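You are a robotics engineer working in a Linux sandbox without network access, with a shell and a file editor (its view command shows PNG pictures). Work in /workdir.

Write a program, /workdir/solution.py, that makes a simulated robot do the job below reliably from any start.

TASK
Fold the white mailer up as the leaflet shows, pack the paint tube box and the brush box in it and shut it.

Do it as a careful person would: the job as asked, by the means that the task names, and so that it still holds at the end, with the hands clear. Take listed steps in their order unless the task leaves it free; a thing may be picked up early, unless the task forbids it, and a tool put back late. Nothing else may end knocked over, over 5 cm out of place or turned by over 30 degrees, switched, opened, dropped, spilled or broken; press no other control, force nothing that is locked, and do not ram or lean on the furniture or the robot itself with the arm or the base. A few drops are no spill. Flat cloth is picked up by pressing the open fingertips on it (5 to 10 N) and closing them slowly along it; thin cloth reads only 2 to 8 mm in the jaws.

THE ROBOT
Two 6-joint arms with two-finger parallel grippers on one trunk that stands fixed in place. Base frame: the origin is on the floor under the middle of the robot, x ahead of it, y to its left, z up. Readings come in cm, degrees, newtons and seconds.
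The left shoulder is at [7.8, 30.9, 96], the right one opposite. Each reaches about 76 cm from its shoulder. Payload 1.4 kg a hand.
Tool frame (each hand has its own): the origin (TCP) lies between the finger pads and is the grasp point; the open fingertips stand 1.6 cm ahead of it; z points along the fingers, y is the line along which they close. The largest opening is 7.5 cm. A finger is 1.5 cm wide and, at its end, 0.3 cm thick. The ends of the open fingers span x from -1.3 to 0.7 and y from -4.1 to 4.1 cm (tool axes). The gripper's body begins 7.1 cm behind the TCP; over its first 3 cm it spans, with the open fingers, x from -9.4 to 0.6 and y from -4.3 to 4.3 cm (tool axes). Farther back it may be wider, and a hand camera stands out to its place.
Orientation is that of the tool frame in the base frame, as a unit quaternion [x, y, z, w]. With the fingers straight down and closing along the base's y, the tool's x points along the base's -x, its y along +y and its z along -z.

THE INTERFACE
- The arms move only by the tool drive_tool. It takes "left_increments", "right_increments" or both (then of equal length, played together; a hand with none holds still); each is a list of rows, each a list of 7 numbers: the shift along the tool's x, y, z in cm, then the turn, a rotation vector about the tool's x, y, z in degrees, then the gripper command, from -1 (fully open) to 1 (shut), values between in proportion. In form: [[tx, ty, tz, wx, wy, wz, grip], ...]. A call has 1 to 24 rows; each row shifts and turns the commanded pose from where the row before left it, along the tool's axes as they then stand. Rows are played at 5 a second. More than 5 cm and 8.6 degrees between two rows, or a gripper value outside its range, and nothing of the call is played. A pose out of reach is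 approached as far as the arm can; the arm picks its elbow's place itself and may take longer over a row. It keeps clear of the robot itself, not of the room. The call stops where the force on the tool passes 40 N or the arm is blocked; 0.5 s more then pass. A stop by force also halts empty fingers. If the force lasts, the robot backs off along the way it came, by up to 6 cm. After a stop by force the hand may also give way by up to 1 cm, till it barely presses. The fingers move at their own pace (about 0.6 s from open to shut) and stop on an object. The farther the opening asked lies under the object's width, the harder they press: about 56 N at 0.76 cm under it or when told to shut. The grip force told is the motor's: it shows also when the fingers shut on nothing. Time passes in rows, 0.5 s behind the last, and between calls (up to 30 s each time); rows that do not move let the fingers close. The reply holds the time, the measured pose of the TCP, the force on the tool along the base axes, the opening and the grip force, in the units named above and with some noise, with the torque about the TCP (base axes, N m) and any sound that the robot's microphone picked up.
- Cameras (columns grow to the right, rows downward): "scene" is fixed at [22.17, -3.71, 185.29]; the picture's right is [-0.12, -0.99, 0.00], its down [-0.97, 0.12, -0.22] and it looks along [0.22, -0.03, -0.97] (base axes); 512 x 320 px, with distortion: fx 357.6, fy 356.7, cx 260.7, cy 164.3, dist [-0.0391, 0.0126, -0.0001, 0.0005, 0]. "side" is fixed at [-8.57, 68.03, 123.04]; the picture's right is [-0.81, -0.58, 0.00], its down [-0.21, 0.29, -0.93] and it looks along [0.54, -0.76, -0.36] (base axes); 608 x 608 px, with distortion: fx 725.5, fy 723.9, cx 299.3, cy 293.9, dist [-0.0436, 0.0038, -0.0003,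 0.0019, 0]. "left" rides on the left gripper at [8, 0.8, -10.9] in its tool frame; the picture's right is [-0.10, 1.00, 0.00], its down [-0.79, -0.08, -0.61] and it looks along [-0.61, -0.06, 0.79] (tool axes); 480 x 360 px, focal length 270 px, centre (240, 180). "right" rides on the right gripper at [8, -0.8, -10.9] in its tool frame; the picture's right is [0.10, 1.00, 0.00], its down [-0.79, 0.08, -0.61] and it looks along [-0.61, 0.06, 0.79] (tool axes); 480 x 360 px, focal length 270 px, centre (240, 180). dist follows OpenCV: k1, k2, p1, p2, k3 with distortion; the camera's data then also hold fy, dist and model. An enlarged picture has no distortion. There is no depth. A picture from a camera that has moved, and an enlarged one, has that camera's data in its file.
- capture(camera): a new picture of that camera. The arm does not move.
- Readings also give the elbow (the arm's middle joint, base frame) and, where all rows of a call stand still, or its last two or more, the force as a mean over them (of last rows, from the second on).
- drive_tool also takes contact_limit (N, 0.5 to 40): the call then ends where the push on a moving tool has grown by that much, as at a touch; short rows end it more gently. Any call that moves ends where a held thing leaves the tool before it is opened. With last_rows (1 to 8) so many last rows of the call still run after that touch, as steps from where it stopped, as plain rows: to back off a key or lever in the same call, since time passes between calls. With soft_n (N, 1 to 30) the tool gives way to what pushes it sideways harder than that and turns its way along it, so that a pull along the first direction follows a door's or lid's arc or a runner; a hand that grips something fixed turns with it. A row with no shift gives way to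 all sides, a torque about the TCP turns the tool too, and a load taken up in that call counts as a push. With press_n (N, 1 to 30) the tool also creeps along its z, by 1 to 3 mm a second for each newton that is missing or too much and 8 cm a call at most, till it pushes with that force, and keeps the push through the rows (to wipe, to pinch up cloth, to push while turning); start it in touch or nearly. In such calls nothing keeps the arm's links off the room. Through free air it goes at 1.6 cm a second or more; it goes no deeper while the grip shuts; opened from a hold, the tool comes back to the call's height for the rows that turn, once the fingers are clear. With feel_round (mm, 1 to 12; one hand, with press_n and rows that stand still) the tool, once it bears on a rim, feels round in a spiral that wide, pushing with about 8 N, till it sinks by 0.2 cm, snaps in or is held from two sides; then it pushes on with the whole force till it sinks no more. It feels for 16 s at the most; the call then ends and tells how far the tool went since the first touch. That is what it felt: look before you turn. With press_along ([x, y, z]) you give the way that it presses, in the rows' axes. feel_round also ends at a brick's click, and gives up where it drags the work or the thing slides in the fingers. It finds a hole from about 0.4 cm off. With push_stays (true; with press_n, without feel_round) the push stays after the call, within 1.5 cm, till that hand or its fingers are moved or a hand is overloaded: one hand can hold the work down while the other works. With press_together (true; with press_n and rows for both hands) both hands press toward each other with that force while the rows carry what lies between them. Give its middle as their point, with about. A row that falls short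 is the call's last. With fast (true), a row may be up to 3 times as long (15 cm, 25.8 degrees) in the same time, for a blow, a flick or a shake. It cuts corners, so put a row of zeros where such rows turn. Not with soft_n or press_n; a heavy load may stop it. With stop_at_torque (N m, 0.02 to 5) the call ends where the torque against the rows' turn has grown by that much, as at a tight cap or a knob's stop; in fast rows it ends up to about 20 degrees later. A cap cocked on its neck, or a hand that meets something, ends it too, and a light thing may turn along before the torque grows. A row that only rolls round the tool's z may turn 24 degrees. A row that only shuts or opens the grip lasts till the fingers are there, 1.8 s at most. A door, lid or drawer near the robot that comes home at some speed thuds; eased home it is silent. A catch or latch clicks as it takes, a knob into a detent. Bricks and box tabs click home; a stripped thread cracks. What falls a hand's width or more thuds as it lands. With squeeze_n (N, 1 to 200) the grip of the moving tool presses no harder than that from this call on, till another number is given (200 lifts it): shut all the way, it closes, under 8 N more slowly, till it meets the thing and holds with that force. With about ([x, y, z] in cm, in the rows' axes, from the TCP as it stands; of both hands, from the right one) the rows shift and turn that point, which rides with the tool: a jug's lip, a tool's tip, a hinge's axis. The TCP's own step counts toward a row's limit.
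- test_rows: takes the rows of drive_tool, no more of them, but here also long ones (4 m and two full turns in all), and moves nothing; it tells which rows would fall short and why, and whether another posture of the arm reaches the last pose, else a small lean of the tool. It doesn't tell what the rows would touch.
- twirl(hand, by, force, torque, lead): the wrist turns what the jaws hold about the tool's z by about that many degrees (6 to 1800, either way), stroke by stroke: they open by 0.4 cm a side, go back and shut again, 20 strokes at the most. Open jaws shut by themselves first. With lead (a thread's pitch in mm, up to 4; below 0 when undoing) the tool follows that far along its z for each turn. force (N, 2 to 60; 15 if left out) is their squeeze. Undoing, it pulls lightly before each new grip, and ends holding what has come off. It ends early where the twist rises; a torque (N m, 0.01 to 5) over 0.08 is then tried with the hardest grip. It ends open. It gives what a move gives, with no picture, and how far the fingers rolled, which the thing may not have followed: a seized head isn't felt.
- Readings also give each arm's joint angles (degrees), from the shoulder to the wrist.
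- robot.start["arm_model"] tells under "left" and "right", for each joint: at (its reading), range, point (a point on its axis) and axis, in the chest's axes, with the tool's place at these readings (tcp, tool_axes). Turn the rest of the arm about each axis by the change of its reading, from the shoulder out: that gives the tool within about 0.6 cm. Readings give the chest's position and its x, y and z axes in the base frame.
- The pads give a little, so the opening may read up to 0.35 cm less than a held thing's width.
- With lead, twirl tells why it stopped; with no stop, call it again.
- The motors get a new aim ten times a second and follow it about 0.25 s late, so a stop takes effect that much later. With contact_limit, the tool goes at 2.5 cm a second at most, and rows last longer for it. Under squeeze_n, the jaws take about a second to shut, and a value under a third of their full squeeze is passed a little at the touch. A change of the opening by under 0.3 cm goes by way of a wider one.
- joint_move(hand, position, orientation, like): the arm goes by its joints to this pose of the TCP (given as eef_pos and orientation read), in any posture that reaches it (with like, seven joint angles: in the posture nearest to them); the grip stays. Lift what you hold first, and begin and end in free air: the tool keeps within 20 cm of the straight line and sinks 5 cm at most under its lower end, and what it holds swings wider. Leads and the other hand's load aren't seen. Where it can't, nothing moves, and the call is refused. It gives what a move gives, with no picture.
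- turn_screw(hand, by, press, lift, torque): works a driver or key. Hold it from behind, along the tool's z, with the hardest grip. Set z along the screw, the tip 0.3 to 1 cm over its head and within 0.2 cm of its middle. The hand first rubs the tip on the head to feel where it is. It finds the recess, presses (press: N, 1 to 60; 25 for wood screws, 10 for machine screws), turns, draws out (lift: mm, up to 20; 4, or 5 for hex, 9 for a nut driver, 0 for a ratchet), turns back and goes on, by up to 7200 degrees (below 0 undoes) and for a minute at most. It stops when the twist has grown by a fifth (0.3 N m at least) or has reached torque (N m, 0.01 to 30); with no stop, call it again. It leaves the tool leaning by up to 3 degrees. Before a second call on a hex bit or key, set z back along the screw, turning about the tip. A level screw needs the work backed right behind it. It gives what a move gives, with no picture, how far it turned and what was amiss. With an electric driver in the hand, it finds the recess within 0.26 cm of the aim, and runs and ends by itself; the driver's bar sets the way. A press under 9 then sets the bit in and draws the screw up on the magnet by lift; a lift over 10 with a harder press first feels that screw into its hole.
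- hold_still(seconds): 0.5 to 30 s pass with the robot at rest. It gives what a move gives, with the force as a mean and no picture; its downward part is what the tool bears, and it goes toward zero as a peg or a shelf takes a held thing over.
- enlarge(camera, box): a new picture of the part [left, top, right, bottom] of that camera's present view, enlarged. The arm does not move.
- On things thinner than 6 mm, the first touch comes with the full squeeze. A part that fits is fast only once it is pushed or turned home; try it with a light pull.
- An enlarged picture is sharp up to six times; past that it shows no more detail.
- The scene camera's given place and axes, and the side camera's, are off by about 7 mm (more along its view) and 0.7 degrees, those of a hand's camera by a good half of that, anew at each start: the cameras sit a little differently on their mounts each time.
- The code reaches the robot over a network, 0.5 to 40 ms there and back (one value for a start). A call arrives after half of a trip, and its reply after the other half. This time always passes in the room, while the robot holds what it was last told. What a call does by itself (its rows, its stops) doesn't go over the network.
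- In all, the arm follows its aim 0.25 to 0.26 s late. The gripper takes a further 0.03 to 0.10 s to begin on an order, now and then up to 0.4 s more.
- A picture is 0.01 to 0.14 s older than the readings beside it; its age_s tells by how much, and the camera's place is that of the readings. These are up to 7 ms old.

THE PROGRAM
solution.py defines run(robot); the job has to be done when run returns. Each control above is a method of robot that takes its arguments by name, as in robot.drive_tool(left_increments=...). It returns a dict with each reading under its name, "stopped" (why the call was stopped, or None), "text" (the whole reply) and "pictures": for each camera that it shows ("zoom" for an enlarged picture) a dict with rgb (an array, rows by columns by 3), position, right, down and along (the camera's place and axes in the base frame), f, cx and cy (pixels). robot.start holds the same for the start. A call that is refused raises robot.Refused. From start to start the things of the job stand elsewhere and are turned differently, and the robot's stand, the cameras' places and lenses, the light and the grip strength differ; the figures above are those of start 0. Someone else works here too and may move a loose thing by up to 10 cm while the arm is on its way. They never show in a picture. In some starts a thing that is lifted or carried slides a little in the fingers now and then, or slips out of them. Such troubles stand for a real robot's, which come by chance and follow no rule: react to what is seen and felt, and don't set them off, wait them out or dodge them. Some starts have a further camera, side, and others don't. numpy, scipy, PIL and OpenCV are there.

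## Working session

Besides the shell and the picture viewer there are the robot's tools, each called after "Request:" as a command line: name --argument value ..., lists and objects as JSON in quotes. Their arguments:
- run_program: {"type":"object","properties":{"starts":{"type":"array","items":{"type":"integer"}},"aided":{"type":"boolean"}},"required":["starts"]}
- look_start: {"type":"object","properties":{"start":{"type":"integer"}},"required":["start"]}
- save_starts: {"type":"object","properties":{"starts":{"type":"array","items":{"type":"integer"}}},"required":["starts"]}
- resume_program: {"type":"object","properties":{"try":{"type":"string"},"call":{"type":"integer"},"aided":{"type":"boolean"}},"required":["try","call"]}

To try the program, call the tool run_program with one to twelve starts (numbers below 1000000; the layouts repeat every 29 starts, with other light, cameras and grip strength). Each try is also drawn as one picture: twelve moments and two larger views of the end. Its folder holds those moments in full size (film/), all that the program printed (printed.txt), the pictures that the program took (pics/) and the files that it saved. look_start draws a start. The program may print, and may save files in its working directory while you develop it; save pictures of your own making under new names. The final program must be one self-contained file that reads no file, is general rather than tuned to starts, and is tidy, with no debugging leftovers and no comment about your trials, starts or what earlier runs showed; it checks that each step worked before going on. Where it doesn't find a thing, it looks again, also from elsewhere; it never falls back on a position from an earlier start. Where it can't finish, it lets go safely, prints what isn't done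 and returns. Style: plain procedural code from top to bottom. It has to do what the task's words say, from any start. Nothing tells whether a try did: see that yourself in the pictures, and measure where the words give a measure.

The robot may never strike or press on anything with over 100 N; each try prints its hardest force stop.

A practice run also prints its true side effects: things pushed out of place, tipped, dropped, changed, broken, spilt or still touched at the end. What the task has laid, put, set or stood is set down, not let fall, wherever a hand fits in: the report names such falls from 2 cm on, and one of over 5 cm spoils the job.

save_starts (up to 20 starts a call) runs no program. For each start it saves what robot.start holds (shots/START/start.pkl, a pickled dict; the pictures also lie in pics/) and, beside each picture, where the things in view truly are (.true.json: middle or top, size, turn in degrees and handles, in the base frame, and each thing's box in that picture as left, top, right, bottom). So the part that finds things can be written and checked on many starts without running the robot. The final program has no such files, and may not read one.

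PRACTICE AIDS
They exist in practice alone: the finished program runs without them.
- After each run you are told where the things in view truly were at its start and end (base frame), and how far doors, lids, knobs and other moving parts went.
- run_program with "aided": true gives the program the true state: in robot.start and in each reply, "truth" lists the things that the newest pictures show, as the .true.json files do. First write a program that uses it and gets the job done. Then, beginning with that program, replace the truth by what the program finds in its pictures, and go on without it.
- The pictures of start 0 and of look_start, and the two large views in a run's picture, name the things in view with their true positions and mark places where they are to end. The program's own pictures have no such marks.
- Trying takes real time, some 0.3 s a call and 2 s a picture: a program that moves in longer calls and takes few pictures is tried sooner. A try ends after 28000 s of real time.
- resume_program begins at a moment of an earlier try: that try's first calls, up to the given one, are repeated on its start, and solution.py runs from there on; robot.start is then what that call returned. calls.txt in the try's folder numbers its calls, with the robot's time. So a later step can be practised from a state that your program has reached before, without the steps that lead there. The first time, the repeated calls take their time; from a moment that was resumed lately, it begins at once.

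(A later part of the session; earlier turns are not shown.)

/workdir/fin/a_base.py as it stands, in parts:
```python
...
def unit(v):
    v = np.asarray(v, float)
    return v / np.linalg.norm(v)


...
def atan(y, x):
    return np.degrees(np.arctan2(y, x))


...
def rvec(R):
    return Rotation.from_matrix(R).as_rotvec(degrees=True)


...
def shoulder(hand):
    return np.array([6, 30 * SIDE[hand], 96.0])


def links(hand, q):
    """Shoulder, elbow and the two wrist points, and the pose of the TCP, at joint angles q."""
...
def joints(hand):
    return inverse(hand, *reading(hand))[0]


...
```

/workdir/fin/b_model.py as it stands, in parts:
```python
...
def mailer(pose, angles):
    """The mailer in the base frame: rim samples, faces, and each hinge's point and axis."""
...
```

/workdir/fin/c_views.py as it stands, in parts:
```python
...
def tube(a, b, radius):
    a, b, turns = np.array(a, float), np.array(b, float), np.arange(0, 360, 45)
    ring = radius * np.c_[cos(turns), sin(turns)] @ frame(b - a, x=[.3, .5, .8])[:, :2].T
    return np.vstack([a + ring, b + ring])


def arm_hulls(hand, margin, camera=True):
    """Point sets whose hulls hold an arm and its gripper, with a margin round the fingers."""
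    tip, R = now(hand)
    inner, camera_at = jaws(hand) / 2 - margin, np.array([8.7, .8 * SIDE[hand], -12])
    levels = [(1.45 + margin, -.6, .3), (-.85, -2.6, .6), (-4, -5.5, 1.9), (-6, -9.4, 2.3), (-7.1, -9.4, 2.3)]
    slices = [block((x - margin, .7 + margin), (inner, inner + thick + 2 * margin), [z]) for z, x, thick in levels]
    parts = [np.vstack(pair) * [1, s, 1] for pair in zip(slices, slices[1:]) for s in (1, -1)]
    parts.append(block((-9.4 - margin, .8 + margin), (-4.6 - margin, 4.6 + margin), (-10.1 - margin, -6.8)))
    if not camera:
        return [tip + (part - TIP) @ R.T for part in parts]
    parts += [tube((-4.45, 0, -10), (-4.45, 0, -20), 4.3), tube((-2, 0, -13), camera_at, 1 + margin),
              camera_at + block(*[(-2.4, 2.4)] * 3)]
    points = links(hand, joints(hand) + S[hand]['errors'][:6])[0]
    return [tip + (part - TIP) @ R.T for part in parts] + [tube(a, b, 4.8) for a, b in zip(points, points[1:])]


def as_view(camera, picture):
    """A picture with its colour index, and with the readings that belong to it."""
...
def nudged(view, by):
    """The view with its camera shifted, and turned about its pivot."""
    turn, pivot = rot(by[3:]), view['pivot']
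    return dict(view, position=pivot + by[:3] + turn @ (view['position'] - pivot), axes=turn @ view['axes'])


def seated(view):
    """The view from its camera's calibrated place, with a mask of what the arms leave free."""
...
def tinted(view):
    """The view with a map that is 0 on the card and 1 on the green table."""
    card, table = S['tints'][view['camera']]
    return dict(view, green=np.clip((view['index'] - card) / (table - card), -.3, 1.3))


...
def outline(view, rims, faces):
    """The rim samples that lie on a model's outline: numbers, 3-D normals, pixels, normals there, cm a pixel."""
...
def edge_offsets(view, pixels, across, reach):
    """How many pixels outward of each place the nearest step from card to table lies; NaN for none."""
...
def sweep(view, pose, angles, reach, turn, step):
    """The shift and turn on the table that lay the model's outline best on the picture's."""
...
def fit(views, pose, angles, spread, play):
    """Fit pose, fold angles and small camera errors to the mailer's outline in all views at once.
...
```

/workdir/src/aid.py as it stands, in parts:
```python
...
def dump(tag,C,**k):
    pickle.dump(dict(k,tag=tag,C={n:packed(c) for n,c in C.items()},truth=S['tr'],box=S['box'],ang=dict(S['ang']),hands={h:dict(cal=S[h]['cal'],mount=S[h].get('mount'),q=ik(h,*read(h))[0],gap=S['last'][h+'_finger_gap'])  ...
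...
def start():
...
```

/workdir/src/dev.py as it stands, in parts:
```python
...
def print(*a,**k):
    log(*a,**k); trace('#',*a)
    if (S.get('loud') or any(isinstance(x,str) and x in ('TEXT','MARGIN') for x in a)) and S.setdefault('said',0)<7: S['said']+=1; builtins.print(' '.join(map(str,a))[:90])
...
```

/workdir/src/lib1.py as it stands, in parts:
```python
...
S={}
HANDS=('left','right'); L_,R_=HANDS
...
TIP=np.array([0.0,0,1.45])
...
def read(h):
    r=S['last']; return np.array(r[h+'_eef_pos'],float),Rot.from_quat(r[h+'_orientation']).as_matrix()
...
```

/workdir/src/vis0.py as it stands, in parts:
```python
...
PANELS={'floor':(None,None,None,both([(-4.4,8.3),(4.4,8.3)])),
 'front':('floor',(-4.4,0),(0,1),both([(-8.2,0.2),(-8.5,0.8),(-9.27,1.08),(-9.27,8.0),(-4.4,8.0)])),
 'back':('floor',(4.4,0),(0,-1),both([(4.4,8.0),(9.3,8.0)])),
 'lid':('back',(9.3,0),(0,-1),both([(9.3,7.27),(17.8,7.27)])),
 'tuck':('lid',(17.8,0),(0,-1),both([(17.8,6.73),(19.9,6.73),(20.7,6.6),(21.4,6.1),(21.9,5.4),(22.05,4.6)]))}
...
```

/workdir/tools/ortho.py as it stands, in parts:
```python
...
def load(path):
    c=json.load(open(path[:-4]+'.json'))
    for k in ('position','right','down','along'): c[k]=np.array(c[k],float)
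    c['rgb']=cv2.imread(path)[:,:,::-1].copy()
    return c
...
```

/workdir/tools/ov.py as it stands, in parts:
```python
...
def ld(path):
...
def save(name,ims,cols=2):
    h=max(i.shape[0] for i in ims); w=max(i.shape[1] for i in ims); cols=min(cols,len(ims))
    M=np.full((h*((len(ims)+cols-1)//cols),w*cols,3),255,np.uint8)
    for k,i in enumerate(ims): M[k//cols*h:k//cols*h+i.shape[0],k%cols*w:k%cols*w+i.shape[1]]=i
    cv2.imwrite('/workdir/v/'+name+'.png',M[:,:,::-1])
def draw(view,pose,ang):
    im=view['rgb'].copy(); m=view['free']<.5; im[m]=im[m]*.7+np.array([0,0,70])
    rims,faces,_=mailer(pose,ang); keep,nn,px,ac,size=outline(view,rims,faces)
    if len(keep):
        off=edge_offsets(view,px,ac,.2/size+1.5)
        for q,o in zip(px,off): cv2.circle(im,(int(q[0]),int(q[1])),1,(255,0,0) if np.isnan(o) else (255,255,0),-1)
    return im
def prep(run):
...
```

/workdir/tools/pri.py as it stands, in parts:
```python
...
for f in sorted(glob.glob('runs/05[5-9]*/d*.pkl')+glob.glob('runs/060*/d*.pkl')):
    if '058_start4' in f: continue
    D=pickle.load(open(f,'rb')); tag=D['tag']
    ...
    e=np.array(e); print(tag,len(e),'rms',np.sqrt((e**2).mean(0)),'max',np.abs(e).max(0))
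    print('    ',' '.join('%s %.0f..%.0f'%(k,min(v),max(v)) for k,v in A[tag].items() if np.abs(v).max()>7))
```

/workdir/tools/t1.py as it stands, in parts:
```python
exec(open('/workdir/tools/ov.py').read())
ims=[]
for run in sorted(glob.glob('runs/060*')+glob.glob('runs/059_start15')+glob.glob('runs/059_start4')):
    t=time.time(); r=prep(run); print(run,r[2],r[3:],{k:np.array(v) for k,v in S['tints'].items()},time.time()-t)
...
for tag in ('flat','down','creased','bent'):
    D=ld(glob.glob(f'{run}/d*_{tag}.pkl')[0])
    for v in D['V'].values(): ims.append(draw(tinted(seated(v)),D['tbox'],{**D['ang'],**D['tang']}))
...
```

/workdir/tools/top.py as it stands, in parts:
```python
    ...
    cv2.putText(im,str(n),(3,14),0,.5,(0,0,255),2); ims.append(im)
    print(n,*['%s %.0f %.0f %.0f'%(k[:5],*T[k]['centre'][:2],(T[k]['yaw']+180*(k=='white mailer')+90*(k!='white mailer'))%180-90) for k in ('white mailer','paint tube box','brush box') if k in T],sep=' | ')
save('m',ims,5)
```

View /workdir/v/a.png

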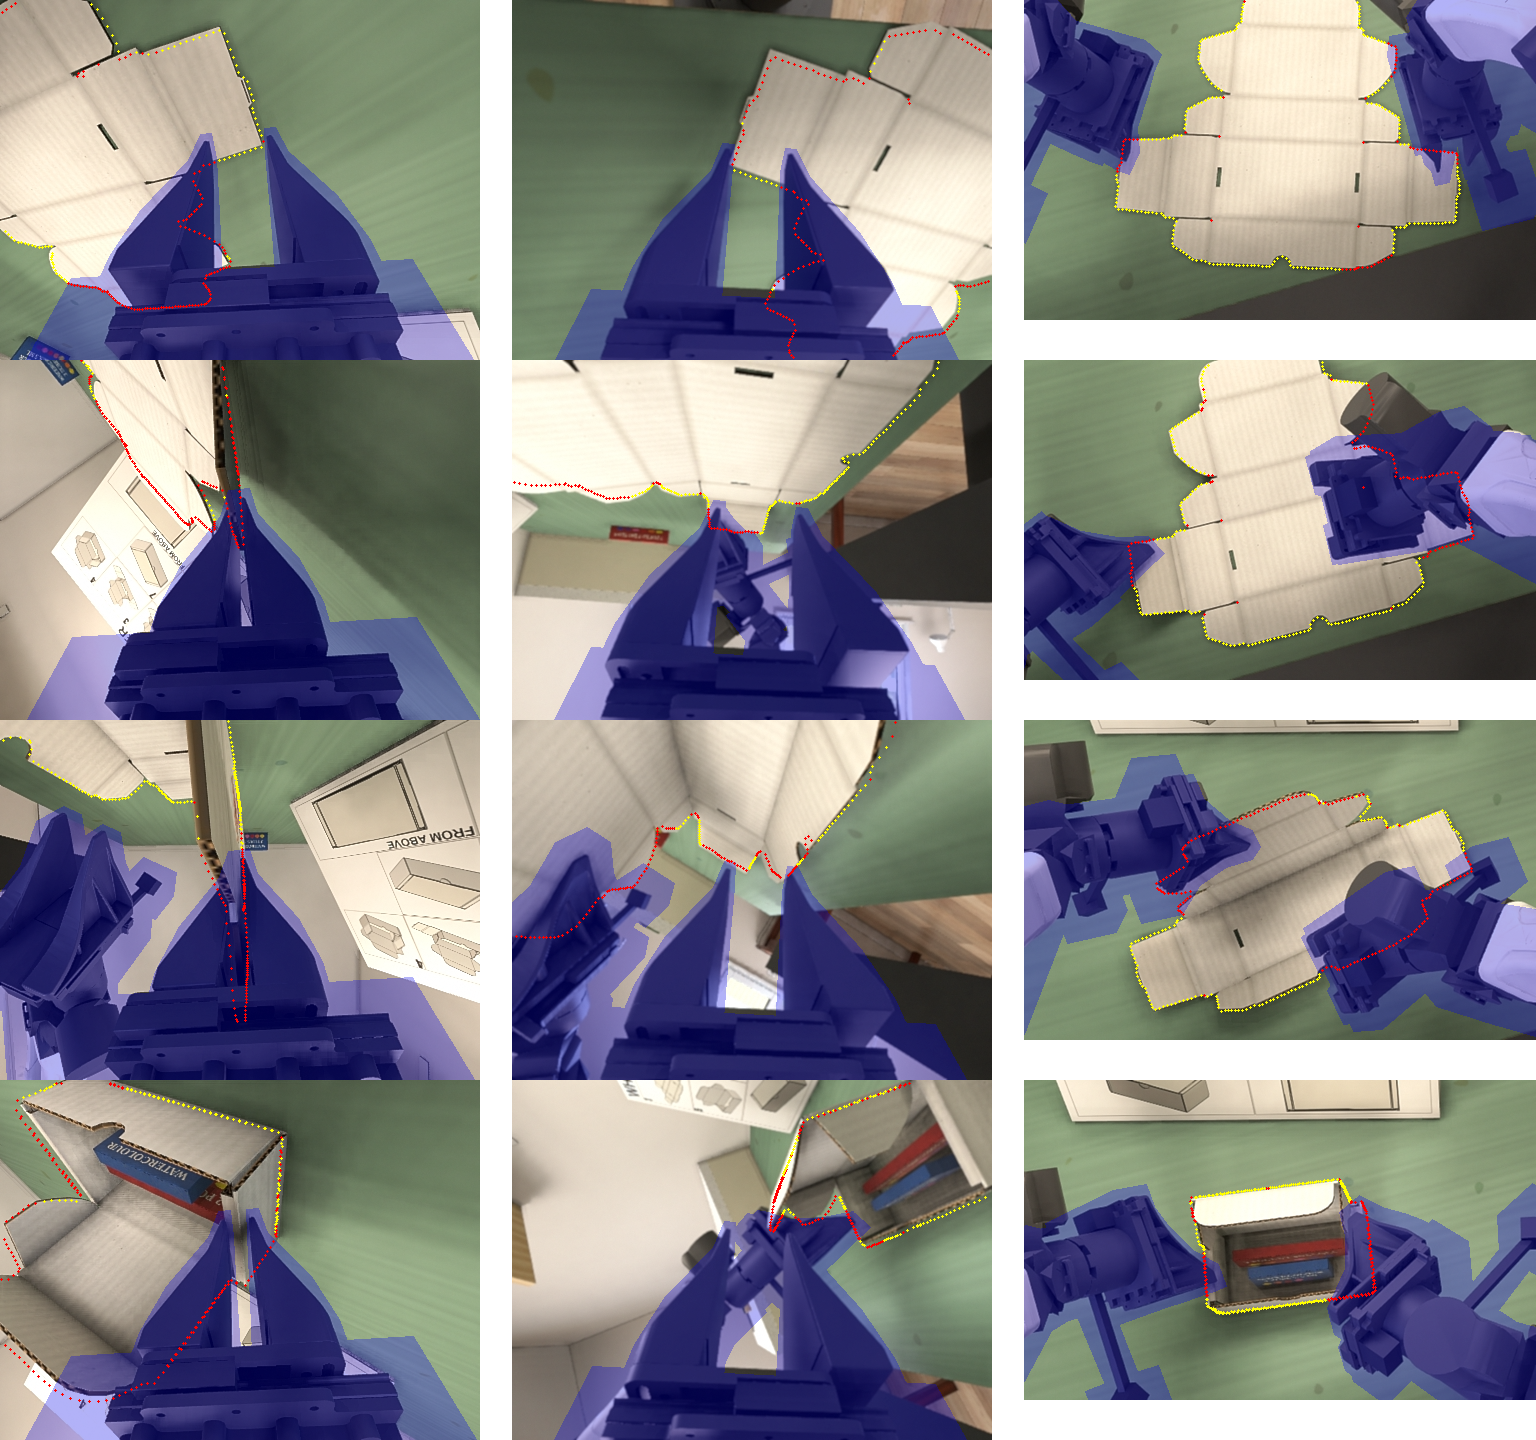

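```bash
cd /workdir; python3 - <<'E'
s=open('fin/c_views.py').read()
s=s.replace("""    points = links(hand, joints(hand) + S[hand]['errors'][:6])[0]
    return [tip + (part - TIP) @ R.T for part in parts] + [tube(a, b, 4.8) for a, b in zip(points, points[1:])]
""","""    points = links(hand, joints(hand) + S[hand]['errors'][:6])[0]
    way = unit(points[3] - points[2])
    points = [*points, points[3] + 11 * np.cross(way, unit(np.cross(UP, points[0] - shoulder(hand))))]
    return [tip + (part - TIP) @ R.T for part in parts] + [tube(a, b, 4.8) for a, b in zip(points, points[1:])]
""")
s=s.replace("(-4.6 - margin, 4.6 + margin), (-10.1 - margin, -6.8)","(-4.3 - margin, 4.3 + margin), (-9 - 3 * margin, -6.8)")
open('fin/c_views.py','w').write(s)
E
cat > tools/t2.py <<'E'
exec(open('/workdir/tools/ov.py').read())
from multiprocessing import Pool
cv2.setNumThreads(1)
exec(open('/workdir/tools/meas.py').read())
def one(run):
    prep(run); out=[]
    for f in sorted(glob.glob(run+'/d*.pkl')):
        tag=f.split('/')[-1][5:-4]
        if tag.startswith(('item','start','calib')) or TAGS and not any(tag.startswith(t) for t in TAGS): continue
        D=ld(f)
        if D['tbox'] is None: continue
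        t=time.time(); pose,ang,cams,ma,ba=meas(D); t=time.time()-t
        tag=re.sub('[LRlr]$','',tag) if tag[:4] in('fear','bear','wing','carr') else tag
        if tag=='held' and len(D['free']): tag='held2'
        o,R=D['tbox']; e=[*(R.T@(pose[0]-o))[:2],rvec(pose[1]@R.T)[2]]
        out.append((tag,f,e,{k:ang[k]-D['tang'][k] for k in D['free'] if k in D['tang']},ma,ba,t))
    return out
TAGS=sys.argv[2:]
runs=sorted(r for p in sys.argv[1].split(',') for r in glob.glob('runs/'+p+'*') if '058_start4' not in r)
R=sum(Pool(2).map(one,runs),[]); pickle.dump(R,open('/tmp/t2.pkl','wb'))
for tag in dict.fromkeys(r[0] for r in R):
    T=[r for r in R if r[0]==tag]; e=np.array([r[2] for r in T]); A={}
    for r in T:
        for k,v in r[3].items(): A.setdefault(re.sub('left |right ','',k),[]).append(v)
    print('%-8s'%tag,len(T),'mean',e.mean(0),'max',np.abs(e).max(0),' '.join('%s %.0f..%.0f'%(k,min(v),max(v)) for k,v in A.items()),'| ma %.0f ba %.1f'%(min(r[4] for r in T),max(r[5] for r in T)))
print('time',np.mean([r[6] for r in R]))
for r in R:
    if max(np.abs(r[2])/[.35,.35,2])>1 or any(abs(v)>(5 if 'ear' not in k and 'wing' not in k else 12) for k,v in r[3].items()): print(r[1][5:-4],np.array(r[2]),{k:round(v) for k,v in r[3].items()},'%.0f %.0f'%r[4:6])
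E
cat > tools/meas.py <<'E'
def meas(D):
    V=[tinted(seated(D['V'][k])) for k in ('scene',*HANDS)]
    pose=sweep(V[0],D['box'],D['ang'],4,9,.5)
    sp=[.6,.6,.15,1.2,1.2,1.5]+[8 if k in D['free'] else 5 if k.split()[-1] in('outer','top','inner') and D['ang'].get(k,0)<45 else 2.5 for k in HINGES]
    return fit(V,pose,D['ang'],sp,[[.05,.05,.05,.02,.02,.02]]+[[.15,.15,.15,.5,.5,.5]]*2)
E
export OMP_NUM_THREADS=1; time python3 tools/t2.py 060,059
```

```text
flat     15 mean [-0.02 -0.03 -0.06] max [0.06 0.06 0.52]  | ma 126 ba 0.0
held     12 mean [ 0.03 -0.02 -0.07] max [0.15 0.1  0.6 ]  | ma 134 ba 7.6
down     12 mean [ 0.07  0.02 -0.19] max [0.18 0.16 0.89]  | ma 54 ba 8.8
free     12 mean [ 0.05 -0.01 -0.07] max [0.14 0.15 0.69] back -0..2 | ma 86 ba 0.8
gripped  12 mean [-0.04  0.    0.09] max [0.16 0.12 1.06]  | ma 32 ba 6.8
regrip   12 mean [-0.02  0.02 -0.05] max [0.09 0.19 0.66] back -1..2 lid -4..1 | ma 153 ba 0.0
creased  12 mean [0.03 0.04 0.01] max [0.16 0.17 0.69] front -1..3 back -1..3 | ma 140 ba 2.4
front    12 mean [ 0.05  0.04 -0.13] max [0.18 0.24 0.9 ] front -1..4 back -3..0 | ma 146 ba 2.8
fear     28 mean [ 0.02 -0.   -0.09] max [0.12 0.23 0.76] front ear -35..7 front -1..2 back -3..0 | ma 116 ba 8.8
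bear     23 mean [ 0.02 -0.19 -0.29] max [0.55 4.55 5.11] back ear -10..15 front -3..1 back -3..0 | ma 62 ba 20.4
under    22 mean [ 0.03  0.02 -0.08] max [0.19 0.23 0.52] front -4..5 back -2..1 | ma 112 ba 5.6
swapped  11 mean [-0.01 -0.06  0.1 ] max [0.11 0.23 0.69] front -1..1 back -1..2 | ma 126 ba 4.4
station2 11 mean [ 0.09 -0.03 -0.03] max [0.17 0.25 0.99]  | ma 130 ba 8.4
tray     11 mean [0.09 0.03 0.04] max [0.24 0.13 0.71]  | ma 82 ba 5.6
carried  22 mean [0.04 0.   0.01] max [0.15 0.38 1.04]  | ma 42 ba 5.6
packed   11 mean [ 0.03 -0.01  0.16] max [0.13 0.14 0.58]  | ma 143 ba 0.4
lid      22 mean [0.08 0.01 0.46] max [0.22 0.31 1.89] lid -2..3 back -3..1 | ma 161 ba 1.2
held2    23 mean [ 0.05  0.02 -0.02] max [0.18 0.28 0.7 ] lid -4..3 back -3..1 wing -3..1 | ma 141 ba 0.4
wing     23 mean [ 0.06  0.04 -0.08] max [0.22 0.22 0.75] wing 1..7 lid -2..3 | ma 134 ba 0.0
rim      11 mean [ 0.07 -0.03 -0.08] max [0.16 0.15 0.99] lid -1..5 back -3..1 wing -2..3 | ma 104 ba 0.0
bent     11 mean [ 0.04  0.   -0.3 ] max [0.12 0.11 0.72] lid 0..5 tuck -2..1 back -5..-1 | ma 184 ba 0.0
knee     11 mean [ 0.03 -0.04 -0.01] max [0.11 0.16 0.6 ]  | ma 54 ba 0.4
closed   22 mean [-0.19 -0.03 -0.53] max [ 4.24  0.18 11.05] lid -3..8 front -12..13 | ma 8 ba 17.6
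shut     22 mean [ 0.04  0.13 -0.01] max [0.35 0.29 1.05] lid -7..37 front -3..4 back -4..1 tuck -4..56 | ma 50 ba 2.4
time 0.5856065389070436
059_start0/d344_closed [-0.12 -0.17 -0.47] {'lid': 8, 'front': 2} 63 0
059_start0/d351_shut [-0.05  0.04 -0.79] {'lid': 34, 'front': 0, 'back': -3, 'tuck': 21} 88 0
059_start0/d393_shut [-0.26  0.18 -0.75] {'lid': 8, 'front': 4, 'tuck': 56} 88 0
059_start0/d428_closed [ 0.01 -0.02 -0.6 ] {'lid': 6, 'front': -2} 61 0
059_start0/d435_shut [-0.2   0.25 -0.13] {'lid': 8, 'front': 0, 'tuck': 55} 73 0
059_start11/d345_shut [-0.09  0.17 -0.89] {'lid': 6, 'front': 0, 'back': -4, 'tuck': 0} 142 0
059_start11/d409_shut [-0.03  0.23 -1.05] {'lid': 33, 'front': 0, 'back': -4, 'tuck': 13} 82 0
059_start15/d210_bearL [-0.55 -4.55 -5.11] {'left back ear': 15, 'back': -3} 62 20
059_start15/d373_shut [ 0.22 -0.04  0.82] {'lid': 37, 'front': 0, 'back': -2, 'tuck': 13} 55 0
059_start15/d415_shut [-0.01  0.11 -0.04] {'lid': 35, 'front': 0, 'back': -2, 'tuck': 13} 59 0
059_start15/d465_shut [0.35 0.18 0.71] {'lid': 12, 'front': 0, 'back': 1, 'tuck': -4} 50 0
059_start2/d153_fearL [ 0.03  0.03 -0.64] {'left front ear': -35, 'front': 0, 'back': -2} 161 9
059_start2/d358_bent [ 0.12 -0.01 -0.43] {'lid': 5, 'tuck': 1, 'back': -5} 222 0
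059_start2/d400_shut [ 0.05  0.04 -0.13] {'lid': 36, 'front': -3, 'tuck': 10} 156 0
059_start2/d415_closed [ 0.09 -0.07  0.17] {'lid': -1, 'front': 13} 74 0
059_start2/d426_shut [0.13 0.03 0.07] {'lid': 35, 'front': 0, 'tuck': 10} 126 0
059_start2/d452_shut [ 0.14  0.04 -0.09] {'lid': 35, 'front': 0, 'tuck': 10} 119 0
059_start4/d222_carriedl [ 0.13 -0.38 -0.57] {} 42 0
059_start4/d339_closed [ 0.1   0.08 -0.5 ] {'lid': 5, 'front': -2} 94 0
059_start7/d357_closed [-0.03  0.08  0.31] {'lid': 6, 'front': -1} 59 0
059_start7/d395_closed [ -4.24  -0.09 -11.05] {'lid': 7, 'front': -12} 8 18
059_start7/d402_shut [0.1  0.29 0.29] {'lid': 1, 'front': 1, 'tuck': 25} 114 2
059_start7/d437_closed [0.13 0.03 0.65] {'lid': 6, 'front': -6} 65 0
059_start7/d444_shut [0.1  0.21 0.2 ] {'lid': 37, 'front': 1, 'tuck': 23} 103 0
060_start0/d333_shut [ 0.12 -0.01 -0.13] {'lid': -6, 'front': -1, 'tuck': 0} 178 0
060_start11/d373_shut [0.06 0.09 0.27] {'lid': -5, 'front': 0, 'tuck': -1} 190 0
060_start2/d154_fearL [-0.01 -0.03 -0.1 ] {'left front ear': -35, 'front': 0, 'back': 0} 140 8
060_start3/d145_under [-0.    0.18 -0.29] {'front': 5, 'back': 1} 170 6
060_start3/d347_shut [0.12 0.08 0.55] {'lid': -7, 'front': -1} 196 0
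060_start7/d352_shut [-0.04  0.19  0.23] {'lid': -6, 'front': 0} 179 0
060_start9/d359_shut [0.1  0.02 0.09] {'lid': -7, 'front': -1, 'tuck': 2} 181 0
real	2m13.848s
user	3m42.116s
sys	0m6.839s
```

```bash
cd /workdir; cat > tools/t3.py <<'E'
exec(open('/workdir/tools/ov.py').read()); exec(open('/workdir/tools/meas.py').read())
ims=[]
for a in sys.argv[1:]:
    run='runs/'+a.split('/')[0]; prep(run); D=ld(glob.glob(f'runs/{a}*')[0]); pose,ang,cams,ma,ba=meas(D)
    print(a,{k:(round(ang[k]),D['tang'].get(k)) for k in D['free']},pose[0][2],rvec(pose[1]),ma,ba,cams.ravel())
    for k,x in zip(('scene',*HANDS),cams): ims.append(draw(nudged(tinted(seated(D['V'][k])),x),pose,ang))
save('a',ims,3)
E
python3 tools/t3.py 060_start9/d359_shut 059_start0/d393_shut 059_start2/d358_bent 059_start7/d395_closed
```

```text
060_start9/d359_shut {'lid': (85, 92.0), 'front': (88, 89.0), 'back': (90, None), 'tuck': (89, 87.4)} 74.01779074614801 [ 0.34 -0.21  2.09] 181.20000000000002 0.0 [-0.    0.01  0.    0.    0.    0.    0.07 -0.07 -0.03 -0.09 -0.14  0.21 -0.01  0.01 -0.   -0.01  0.04  0.06]
059_start0/d393_shut {'lid': (61, 53.3), 'front': (83, 79.0), 'back': (85, None), 'tuck': (89, 33.5)} 74.08352642004446 [ 0.88 -0.27  3.25] 87.60000000000001 0.0 [ 0.02  0.01  0.    0.   -0.   -0.   -0.03 -0.05  0.01 -0.13  0.08 -0.01 -0.09 -0.03 -0.14 -0.27  0.28  0.12]
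059_start2/d358_bent {'lid': (8, 2.9), 'tuck': (56, 55.8), 'back': (84, 89.4)} 73.9573547959906 [ 0.38 -0.76 -8.43] 222.0 0.0 [-0.04  0.01  0.    0.    0.01 -0.    0.2   0.12  0.19 -0.4  -0.09  0.15  0.18 -0.22 -0.18 -0.87 -0.24  0.27]
059_start7/d395_closed {'lid': (91, 84.3), 'front': (80, 91.6)} 74.01434853223279 [-0.49 -0.01  2.95] 8.0 17.6 [ 0.   -0.01 -0.   -0.   -0.   -0.    0.   -0.04 -0.    0.01 -0.    0.08  0.    0.    0.    0.    0.    0.  ]
```

View /workdir/v/a.png

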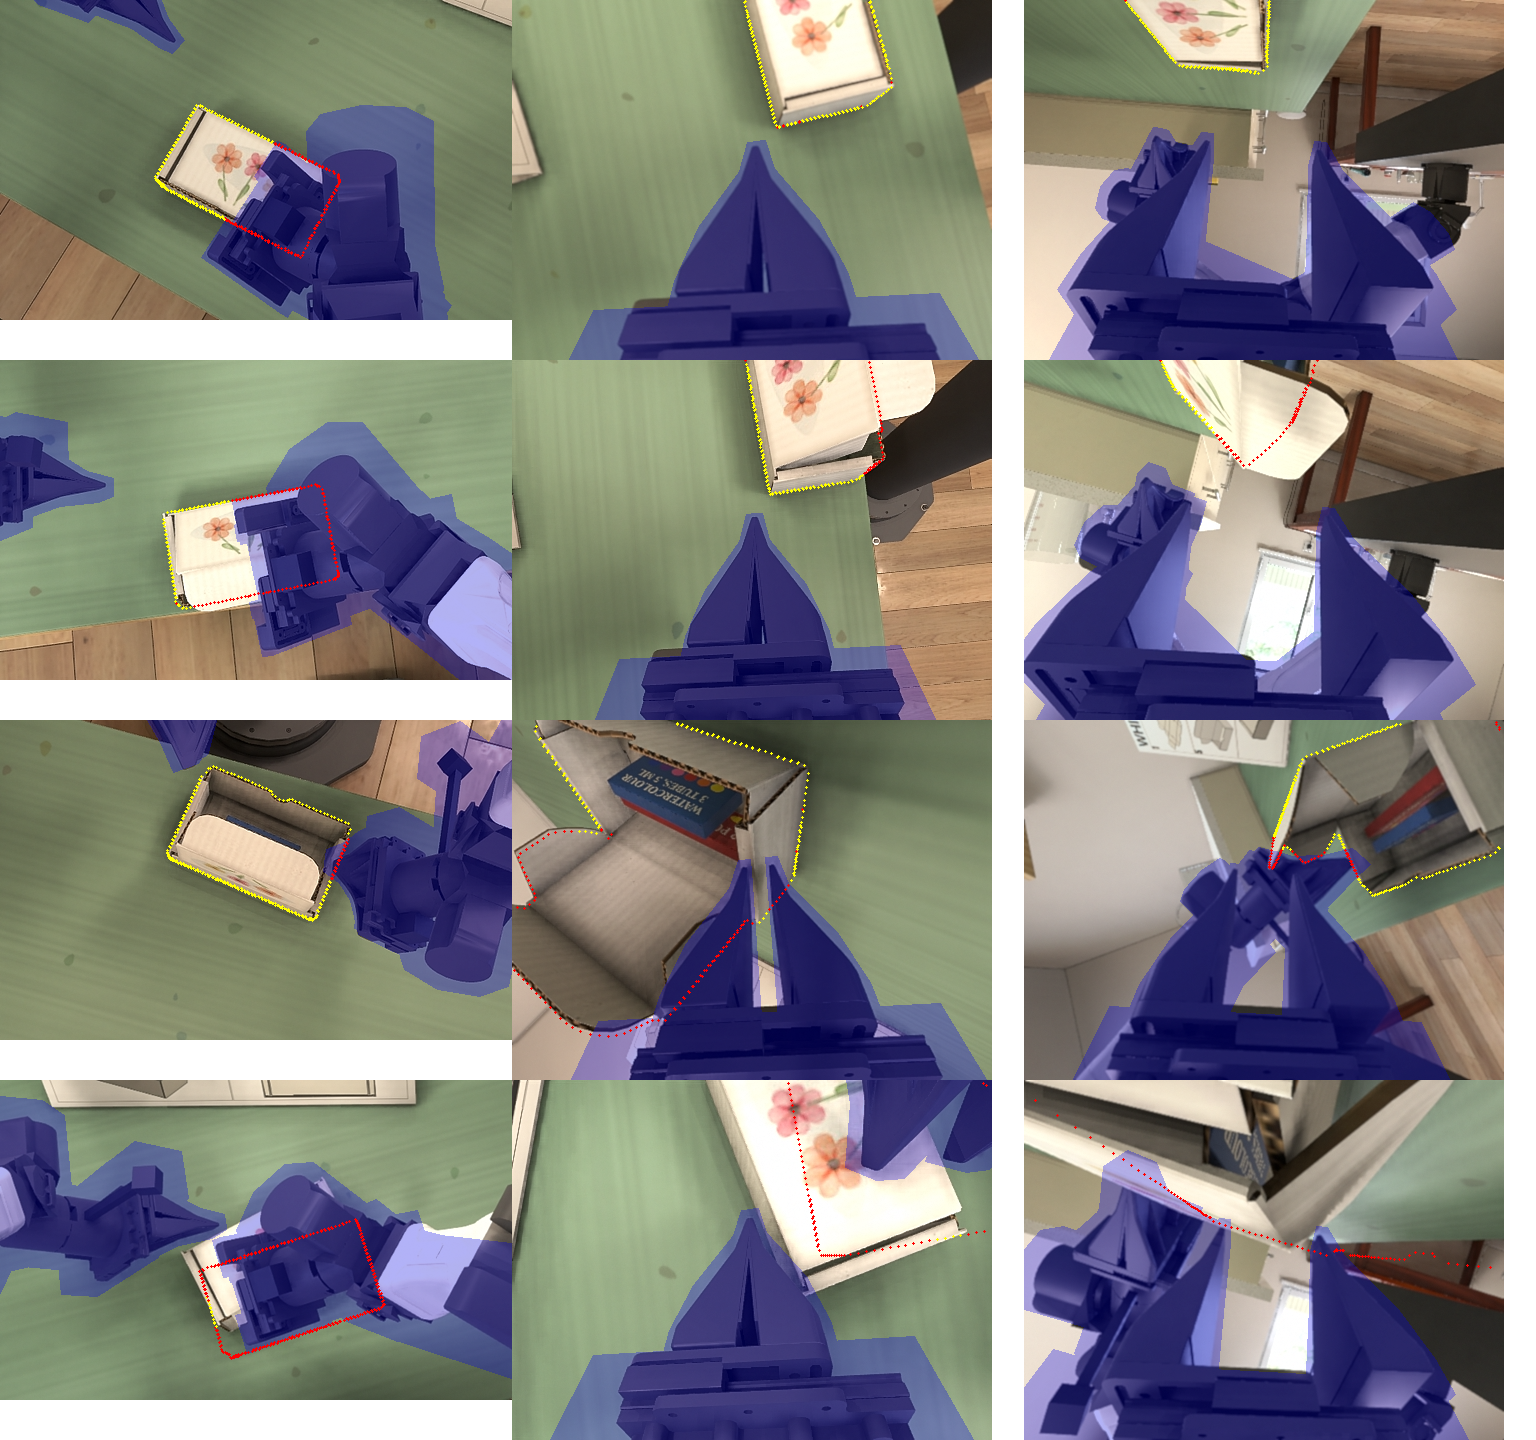

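```bash
cd /workdir; cat > tools/t4.py <<'E'
exec(open('/workdir/tools/ov.py').read()); exec(open('/workdir/tools/meas.py').read())
from collections import defaultdict
NAME=np.array([n for n in PANELS for _ in RIMS[n]]); FLAT=np.vstack([RIMS[n] for n in PANELS])
G=defaultdict(list); Cm=defaultdict(list)
for run in sorted(glob.glob('runs/060*')):
    prep(run)
    for tag in ('flat','front','tray','packed','rim','bent'):
        for f in glob.glob(f'{run}/d*_{tag}.pkl'):
            D=ld(f); ang={**D['ang'],**D['tang']}; V=[tinted(seated(D['V'][k])) for k in ('scene',*HANDS)]
            pose,ang,cams,_,_=fit(V,D['tbox'],ang,[.1,.1,.02,.2,.2,.5]+[.3 if k in D['tang'] else 2 for k in HINGES],[[.02,.02,.02,.02,.02,.02]]+[[.15,.15,.15,.5,.5,.5]]*2)
            for v,x in zip(V,cams):
                v=nudged(v,x); rims,faces,_=mailer(pose,ang); keep,nn,px,ac,size=outline(v,rims,faces)
                if not len(keep): continue
                off=edge_offsets(v,px,ac,.3/size+2); ok=~np.isnan(off)
                Cm[v['camera']=='scene',tag]+=list(np.c_[off,off*size][ok])
                for k,o in zip(keep[ok],(off*size)[ok]): G[tag in('flat','front'),re.sub('left |right ','',NAME[k]),int(round(atan(abs(FLAT[k,1,1]),FLAT[k,1,0])/90)),int(FLAT[k,2,2])].append(o)
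for k,v in sorted(Cm.items()): print(k,len(v),np.median(v,0))
for k,v in sorted(G.items()):
    if len(v)>120: print(k,len(v),'%.2f'%np.median(v))
E
export OMP_NUM_THREADS=1; python3 tools/t4.py
```

```text
(False, 'bent') 1473 [0.03 0.  ]
(False, 'flat') 1304 [0.06 0.  ]
(False, 'front') 1621 [-0.01 -0.  ]
(False, 'packed') 1435 [0.08 0.01]
(False, 'rim') 1121 [0.08 0.01]
(False, 'tray') 206 [0.11 0.01]
(True, 'bent') 1120 [-0.08 -0.01]
(True, 'flat') 1630 [0.1  0.01]
(True, 'front') 897 [0.08 0.01]
(True, 'packed') 1298 [-0.02 -0.  ]
(True, 'rim') 1138 [-0.08 -0.01]
(True, 'tray') 1347 [-0.01 -0.  ]
(False, 'back', 1, -1) 147 -0.02
(False, 'floor', 1, -1) 480 0.03
(False, 'floor', 2, -1) 686 0.06
(False, 'front', 0, -1) 703 -0.03
(False, 'front', 1, -1) 449 -0.05
(False, 'front', 2, -1) 506 0.00
(False, 'front ear', 1, -1) 248 0.05
(False, 'lid', 0, -1) 393 -0.00
(False, 'lid', 1, -1) 202 -0.02
(False, 'outer', 0, -1) 268 0.00
(False, 'outer', 1, -1) 1461 0.00
(False, 'outer', 2, -1) 330 -0.05
(False, 'top', 1, -1) 857 0.03
(False, 'tuck', 0, -1) 425 0.00
(False, 'tuck', 1, -1) 159 -0.03
(False, 'tuck', 2, -1) 329 0.01
(False, 'wing', 0, -1) 331 -0.01
(False, 'wing', 1, -1) 363 -0.02
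(False, 'wing', 1, 1) 152 -0.05
(True, 'back ear', 0, 1) 309 0.03
(True, 'back ear', 1, 1) 137 0.01
(True, 'floor', 2, -1) 272 0.11
(True, 'front', 0, -1) 343 -0.01
(True, 'front', 2, -1) 272 -0.01
(True, 'front ear', 1, -1) 134 -0.03
(True, 'inner', 0, 1) 302 0.06
(True, 'inner', 1, -1) 247 0.00
(True, 'inner', 1, 1) 225 -0.00
(True, 'inner', 2, -1) 309 0.03
(True, 'inner', 2, 1) 147 0.01
(True, 'wing', 0, 1) 250 0.01
(True, 'wing', 1, 1) 267 -0.01
(True, 'wing', 2, 1) 124 0.01
```

```bash
cd /workdir; cat > tools/t5.py <<'E'
exec(open('/workdir/tools/ov.py').read())
ims=[]
for run in ('060_start0','060_start2','059_start4','057_start11'):
    for f in sorted(glob.glob(f'runs/{run}/d*_item_*.pkl')+glob.glob(f'runs/{run}/d*_carried*.pkl'))[:99]:
        D=ld(f); h=D.get('hand',{'l':LEFT,'r':RIGHT}.get(f[-5])); 
        if len(ims)%8==0 and len(ims)//8!=('060_start0','060_start2','059_start4','057_start11').index(run): continue
        ims.append(cv2.resize(D['V'][h]['rgb'],(200,150),interpolation=cv2.INTER_AREA))
save('a',ims,8)
E
python3 tools/t5.py; grep -h "in hand" runs/060*/log.txt runs/059*/log.txt | tr '\n' ' '
```

```text
in hand 0.13286362242011343 in hand -0.19110803264632278 in hand -0.14621668375421482 in hand -0.8344707330258136 in hand -0.12163043512884225 in hand -0.5990554771721736 in hand -0.6543157083108606 in hand -0.033289335558451094 in hand -0.10281883801093904 in hand -0.10441154355613674 in hand 0.14112570759431922 in hand -0.5979526256195813 in hand 0.024474428655471975 in hand -0.665308860744722 in hand -0.44356845877107665 in hand -0.6134491218752005 in hand -0.7538375323047701 in hand 0.10268514940348572 in hand -0.2280817464867131 in hand 0.08486143938824564 in hand -0.4704686095118058 in hand -0.22069063528330812 
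```

View /workdir/v/a.png

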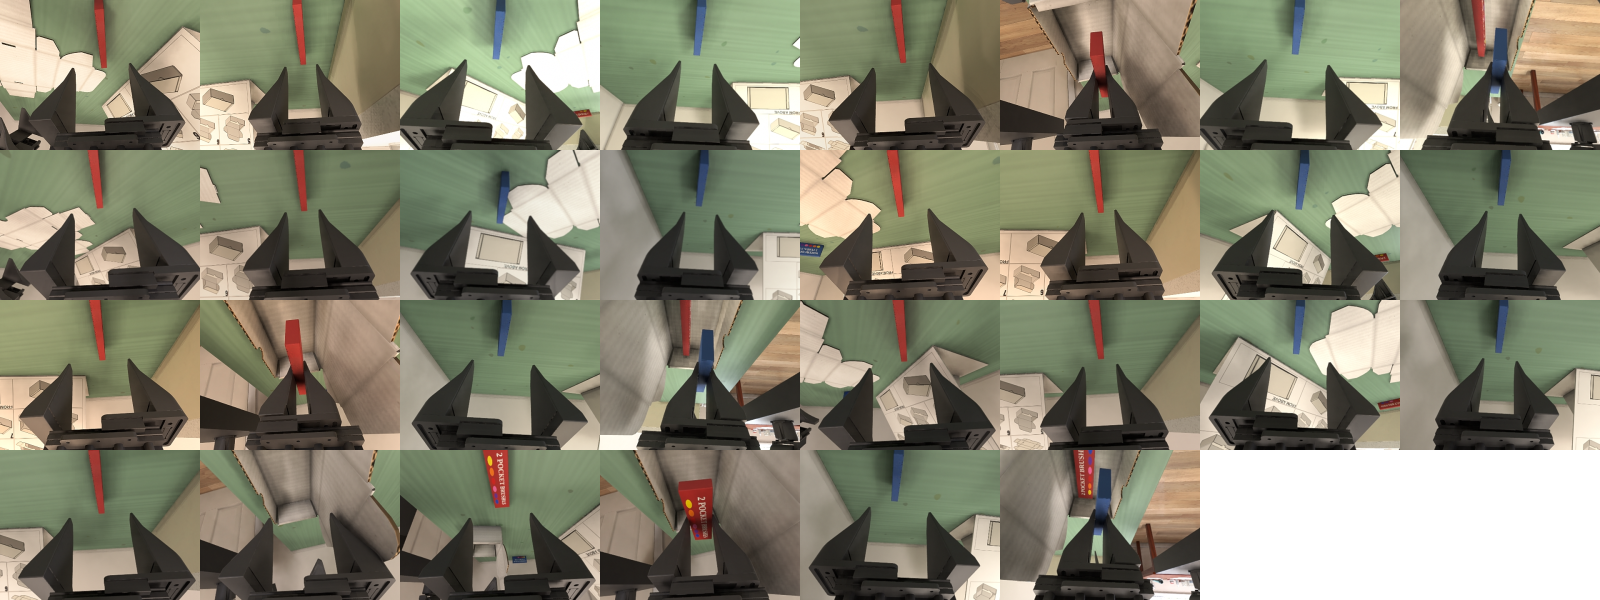

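```bash
cd /workdir; for r in runs/059* runs/060*; do grep -A1 " closed r tip" $r/log.txt | grep -v "^--" | paste - - | sed -E 's/ (L|R)(in|top|out|be|fe|wing)=[-0-9]+//g; s/ +/ /g; s/err.*F/F/; s/@.*//' | sed "s|^|${r:5} |" | cut -c1-150; done; python3 - <<'E'
import pickle,numpy as np
np.set_printoptions(precision=0,suppress=True)
for i in range(20):
    s=pickle.load(open(f'/workdir/shots/{i}/start.pkl','rb')); c=s['pictures']
    print(i,c['scene']['position'],round(c['scene']['f']),np.array(s['left_eef_pos']),np.array(s['right_eef_pos']),c['left']['f'],c['left'].get('dist') is not None,'side' in c,s['left_finger_gap'],s['right_finger_gap'])
E
```

```text
059_start0 341 closed r tip [-3.3 2.6 5.6] F [ 2 -3 10] g 4.81	344 closed back=91 front=79 lid=83 tuck flap=92 
059_start0 383 closed r tip [-4.5 3.2 5.7] F [ 0 -1 10] g 4.78	386 closed back=92 front=79 lid=85 tuck flap=24 
059_start0 425 closed r tip [-5.2 3.3 5.8] F [-2 0 12] g 4.88	428 closed back=92 front=81 lid=84 tuck flap=32 
059_start11 331 closed r tip [-3.8 2.1 5. ] F [ 2 -1 10] g 4.74	334 closed back=92 front=78 lid=90 tuck flap=89 
059_start11 369 closed r tip [-3.7 2. 5.2] F [ 2 -2 11] g 4.76	372 closed back=91 front=78 lid=89 tuck flap=89 
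059_start11 395 closed r tip [-4.3 2.2 5.1] F [ 1 -2 10] g 4.71	398 closed back=91 front=78 lid=91 tuck flap=87 
059_start15 363 closed r tip [-3.6 2.5 5.4] F [ 2 -2 10] g 4.77	366 closed back=92 front=80 lid=87 tuck flap=91 
059_start15 405 closed r tip [-3.7 2.4 5.5] F [ 2 -3 12] g 4.75	408 closed back=91 front=80 lid=87 tuck flap=90 
059_start15 447 closed r tip [-4. 2.6 5.2] F [ 0 -2 10] g 4.75	450 closed back=91 front=80 lid=92 tuck flap=87 
059_start2 386 closed r tip [-4.3 2.4 4.9] F [ 0 -2 9] g 4.76	389 closed back=92 front=72 lid=92 tuck flap=87 
059_start2 412 closed r tip [-4.5 2.5 5. ] F [ 0 -1 9] g 4.82	415 closed back=92 front=65 lid=92 tuck flap=87 
059_start2 438 closed r tip [-4.7 2.6 4.9] F [ 0 -2 10] g 4.79	441 closed back=92 front=63 lid=92 tuck flap=87 
059_start4 336 closed r tip [-3.6 2.5 5.3] F [ 1 -1 10] g 4.78	339 closed back=92 front=78 lid=85 tuck flap=91 
059_start4 356 closed r tip [-4.6 2.6 4.8] F [-1 -1 8] g 4.83	359 closed back=92 front=85 lid=92 tuck flap=88 
059_start7 354 closed r tip [-3.4 2.5 5.4] F [ 1 -2 11] g 4.78	357 closed back=92 front=80 lid=85 tuck flap=92 
059_start7 392 closed r tip [-4.1 3.1 5.5] F [-1 -1 7] g 4.83	395 closed back=92 front=92 lid=84 tuck flap=60 
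059_start7 434 closed r tip [-4.3 3. 5.4] F [0 0 8] g 4.83	437 closed back=92 front=92 lid=85 tuck flap=57 
060_start0 319 closed r tip [-4.9 2.6 5.4] F [0 0 8] g 5.62	322 closed back=92 front=82 lid=92 tuck flap=88 
060_start11 359 closed r tip [-5.1 2.7 5.2] F [-1 0 8] g 5.63	362 closed back=92 front=80 lid=92 tuck flap=88 
060_start3 333 closed r tip [-4.8 2.6 5.1] F [-1 -1 7] g 5.6	336 closed back=92 front=85 lid=92 tuck flap=88 
060_start7 338 closed r tip [-5. 2.5 5.2] F [ 0 -1 9] g 5.59	341 closed back=92 front=82 lid=92 tuck flap=88 
060_start9 345 closed r tip [-4.7 2.3 5.1] F [0 0 7] g 5.56	348 closed back=92 front=83 lid=92 tuck flap=88 
0 [ 22.  -4. 185.] 358 [28. 44. 98.] [ 30. -56.  95.] 270.4 False True 7.49 7.5
1 [  9.  17. 181.] 421 [31. 54. 95.] [ 27. -45.  95.] 270.4 False True 7.49 7.51
2 [ 56.   6. 180.] 364 [32. 22. 99.] [ 29. -42.  97.] 270.4 False True 7.5 7.5
3 [ 19.  14. 185.] 344 [29. 56. 95.] [ 28. -43.  95.] 270.4 False True 7.51 7.49
4 [ 40. -22. 183.] 421 [ 32.  23. 102.] [ 37. -45.  95.] 270.4 False True 7.5 7.49
5 [  8.  19. 181.] 421 [ 23.  50. 101.] [ 36. -47.  95.] 270.4 False True 7.49 7.48
6 [ 20.  20. 173.] 360 [33. 51. 95.] [ 36. -17.  95.] 270.4 False True 7.53 7.5
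7 [ 12.  -6. 175.] 280 [33. 21. 98.] [ 29. -43. 101.] 270.4 False True 7.5 7.5
8 [ 26. -28. 177.] 421 [36. 16. 95.] [ 32. -53.  95.] 270.4 False True 7.52 7.51
9 [ 26. -15. 184.] 421 [26. 47. 98.] [ 27. -46.  95.] 270.4 False True 7.48 7.5
10 [ -4.  -5. 213.] 421 [28. 45. 95.] [ 25. -47. 102.] 270.4 False True 7.49 7.56
11 [ 16.  15. 182.] 421 [22. 51. 98.] [ 30. -41.  95.] 270.4 False True 7.51 7.53
12 [ 17.  25. 182.] 421 [ 21.  52. 102.] [ 30. -39.  97.] 270.4 False True 7.51 7.5
13 [ 32.  -8. 187.] 350 [28. 45. 95.] [ 31. -54.  95.] 270.4 False True 7.5 7.5
14 [  7. -27. 173.] 421 [38. 24. 95.] [ 29. -42.  99.] 270.4 False True 7.47 7.51
15 [ 24. -24. 203.] 421 [31. 55. 95.] [ 31. -12.  95.] 270.4 False True 7.49 7.5
16 [ 32. -10. 180.] 402 [31. 24. 98.] [ 30. -41.  95.] 270.4 False True 7.48 7.51
17 [ 49.  -8. 181.] 421 [ 31.  25. 100.] [ 37. -46.  95.] 270.4 False True 7.5 7.54
18 [  2. -10. 178.] 421 [ 29.  27. 102.] [ 30. -40.  97.] 270.4 False True 7.49 7.49
19 [ 24. -14. 185.] 214 [33. 53. 95.] [ 26. -46.  95.] 270.4 False True 7.45 7.51
```

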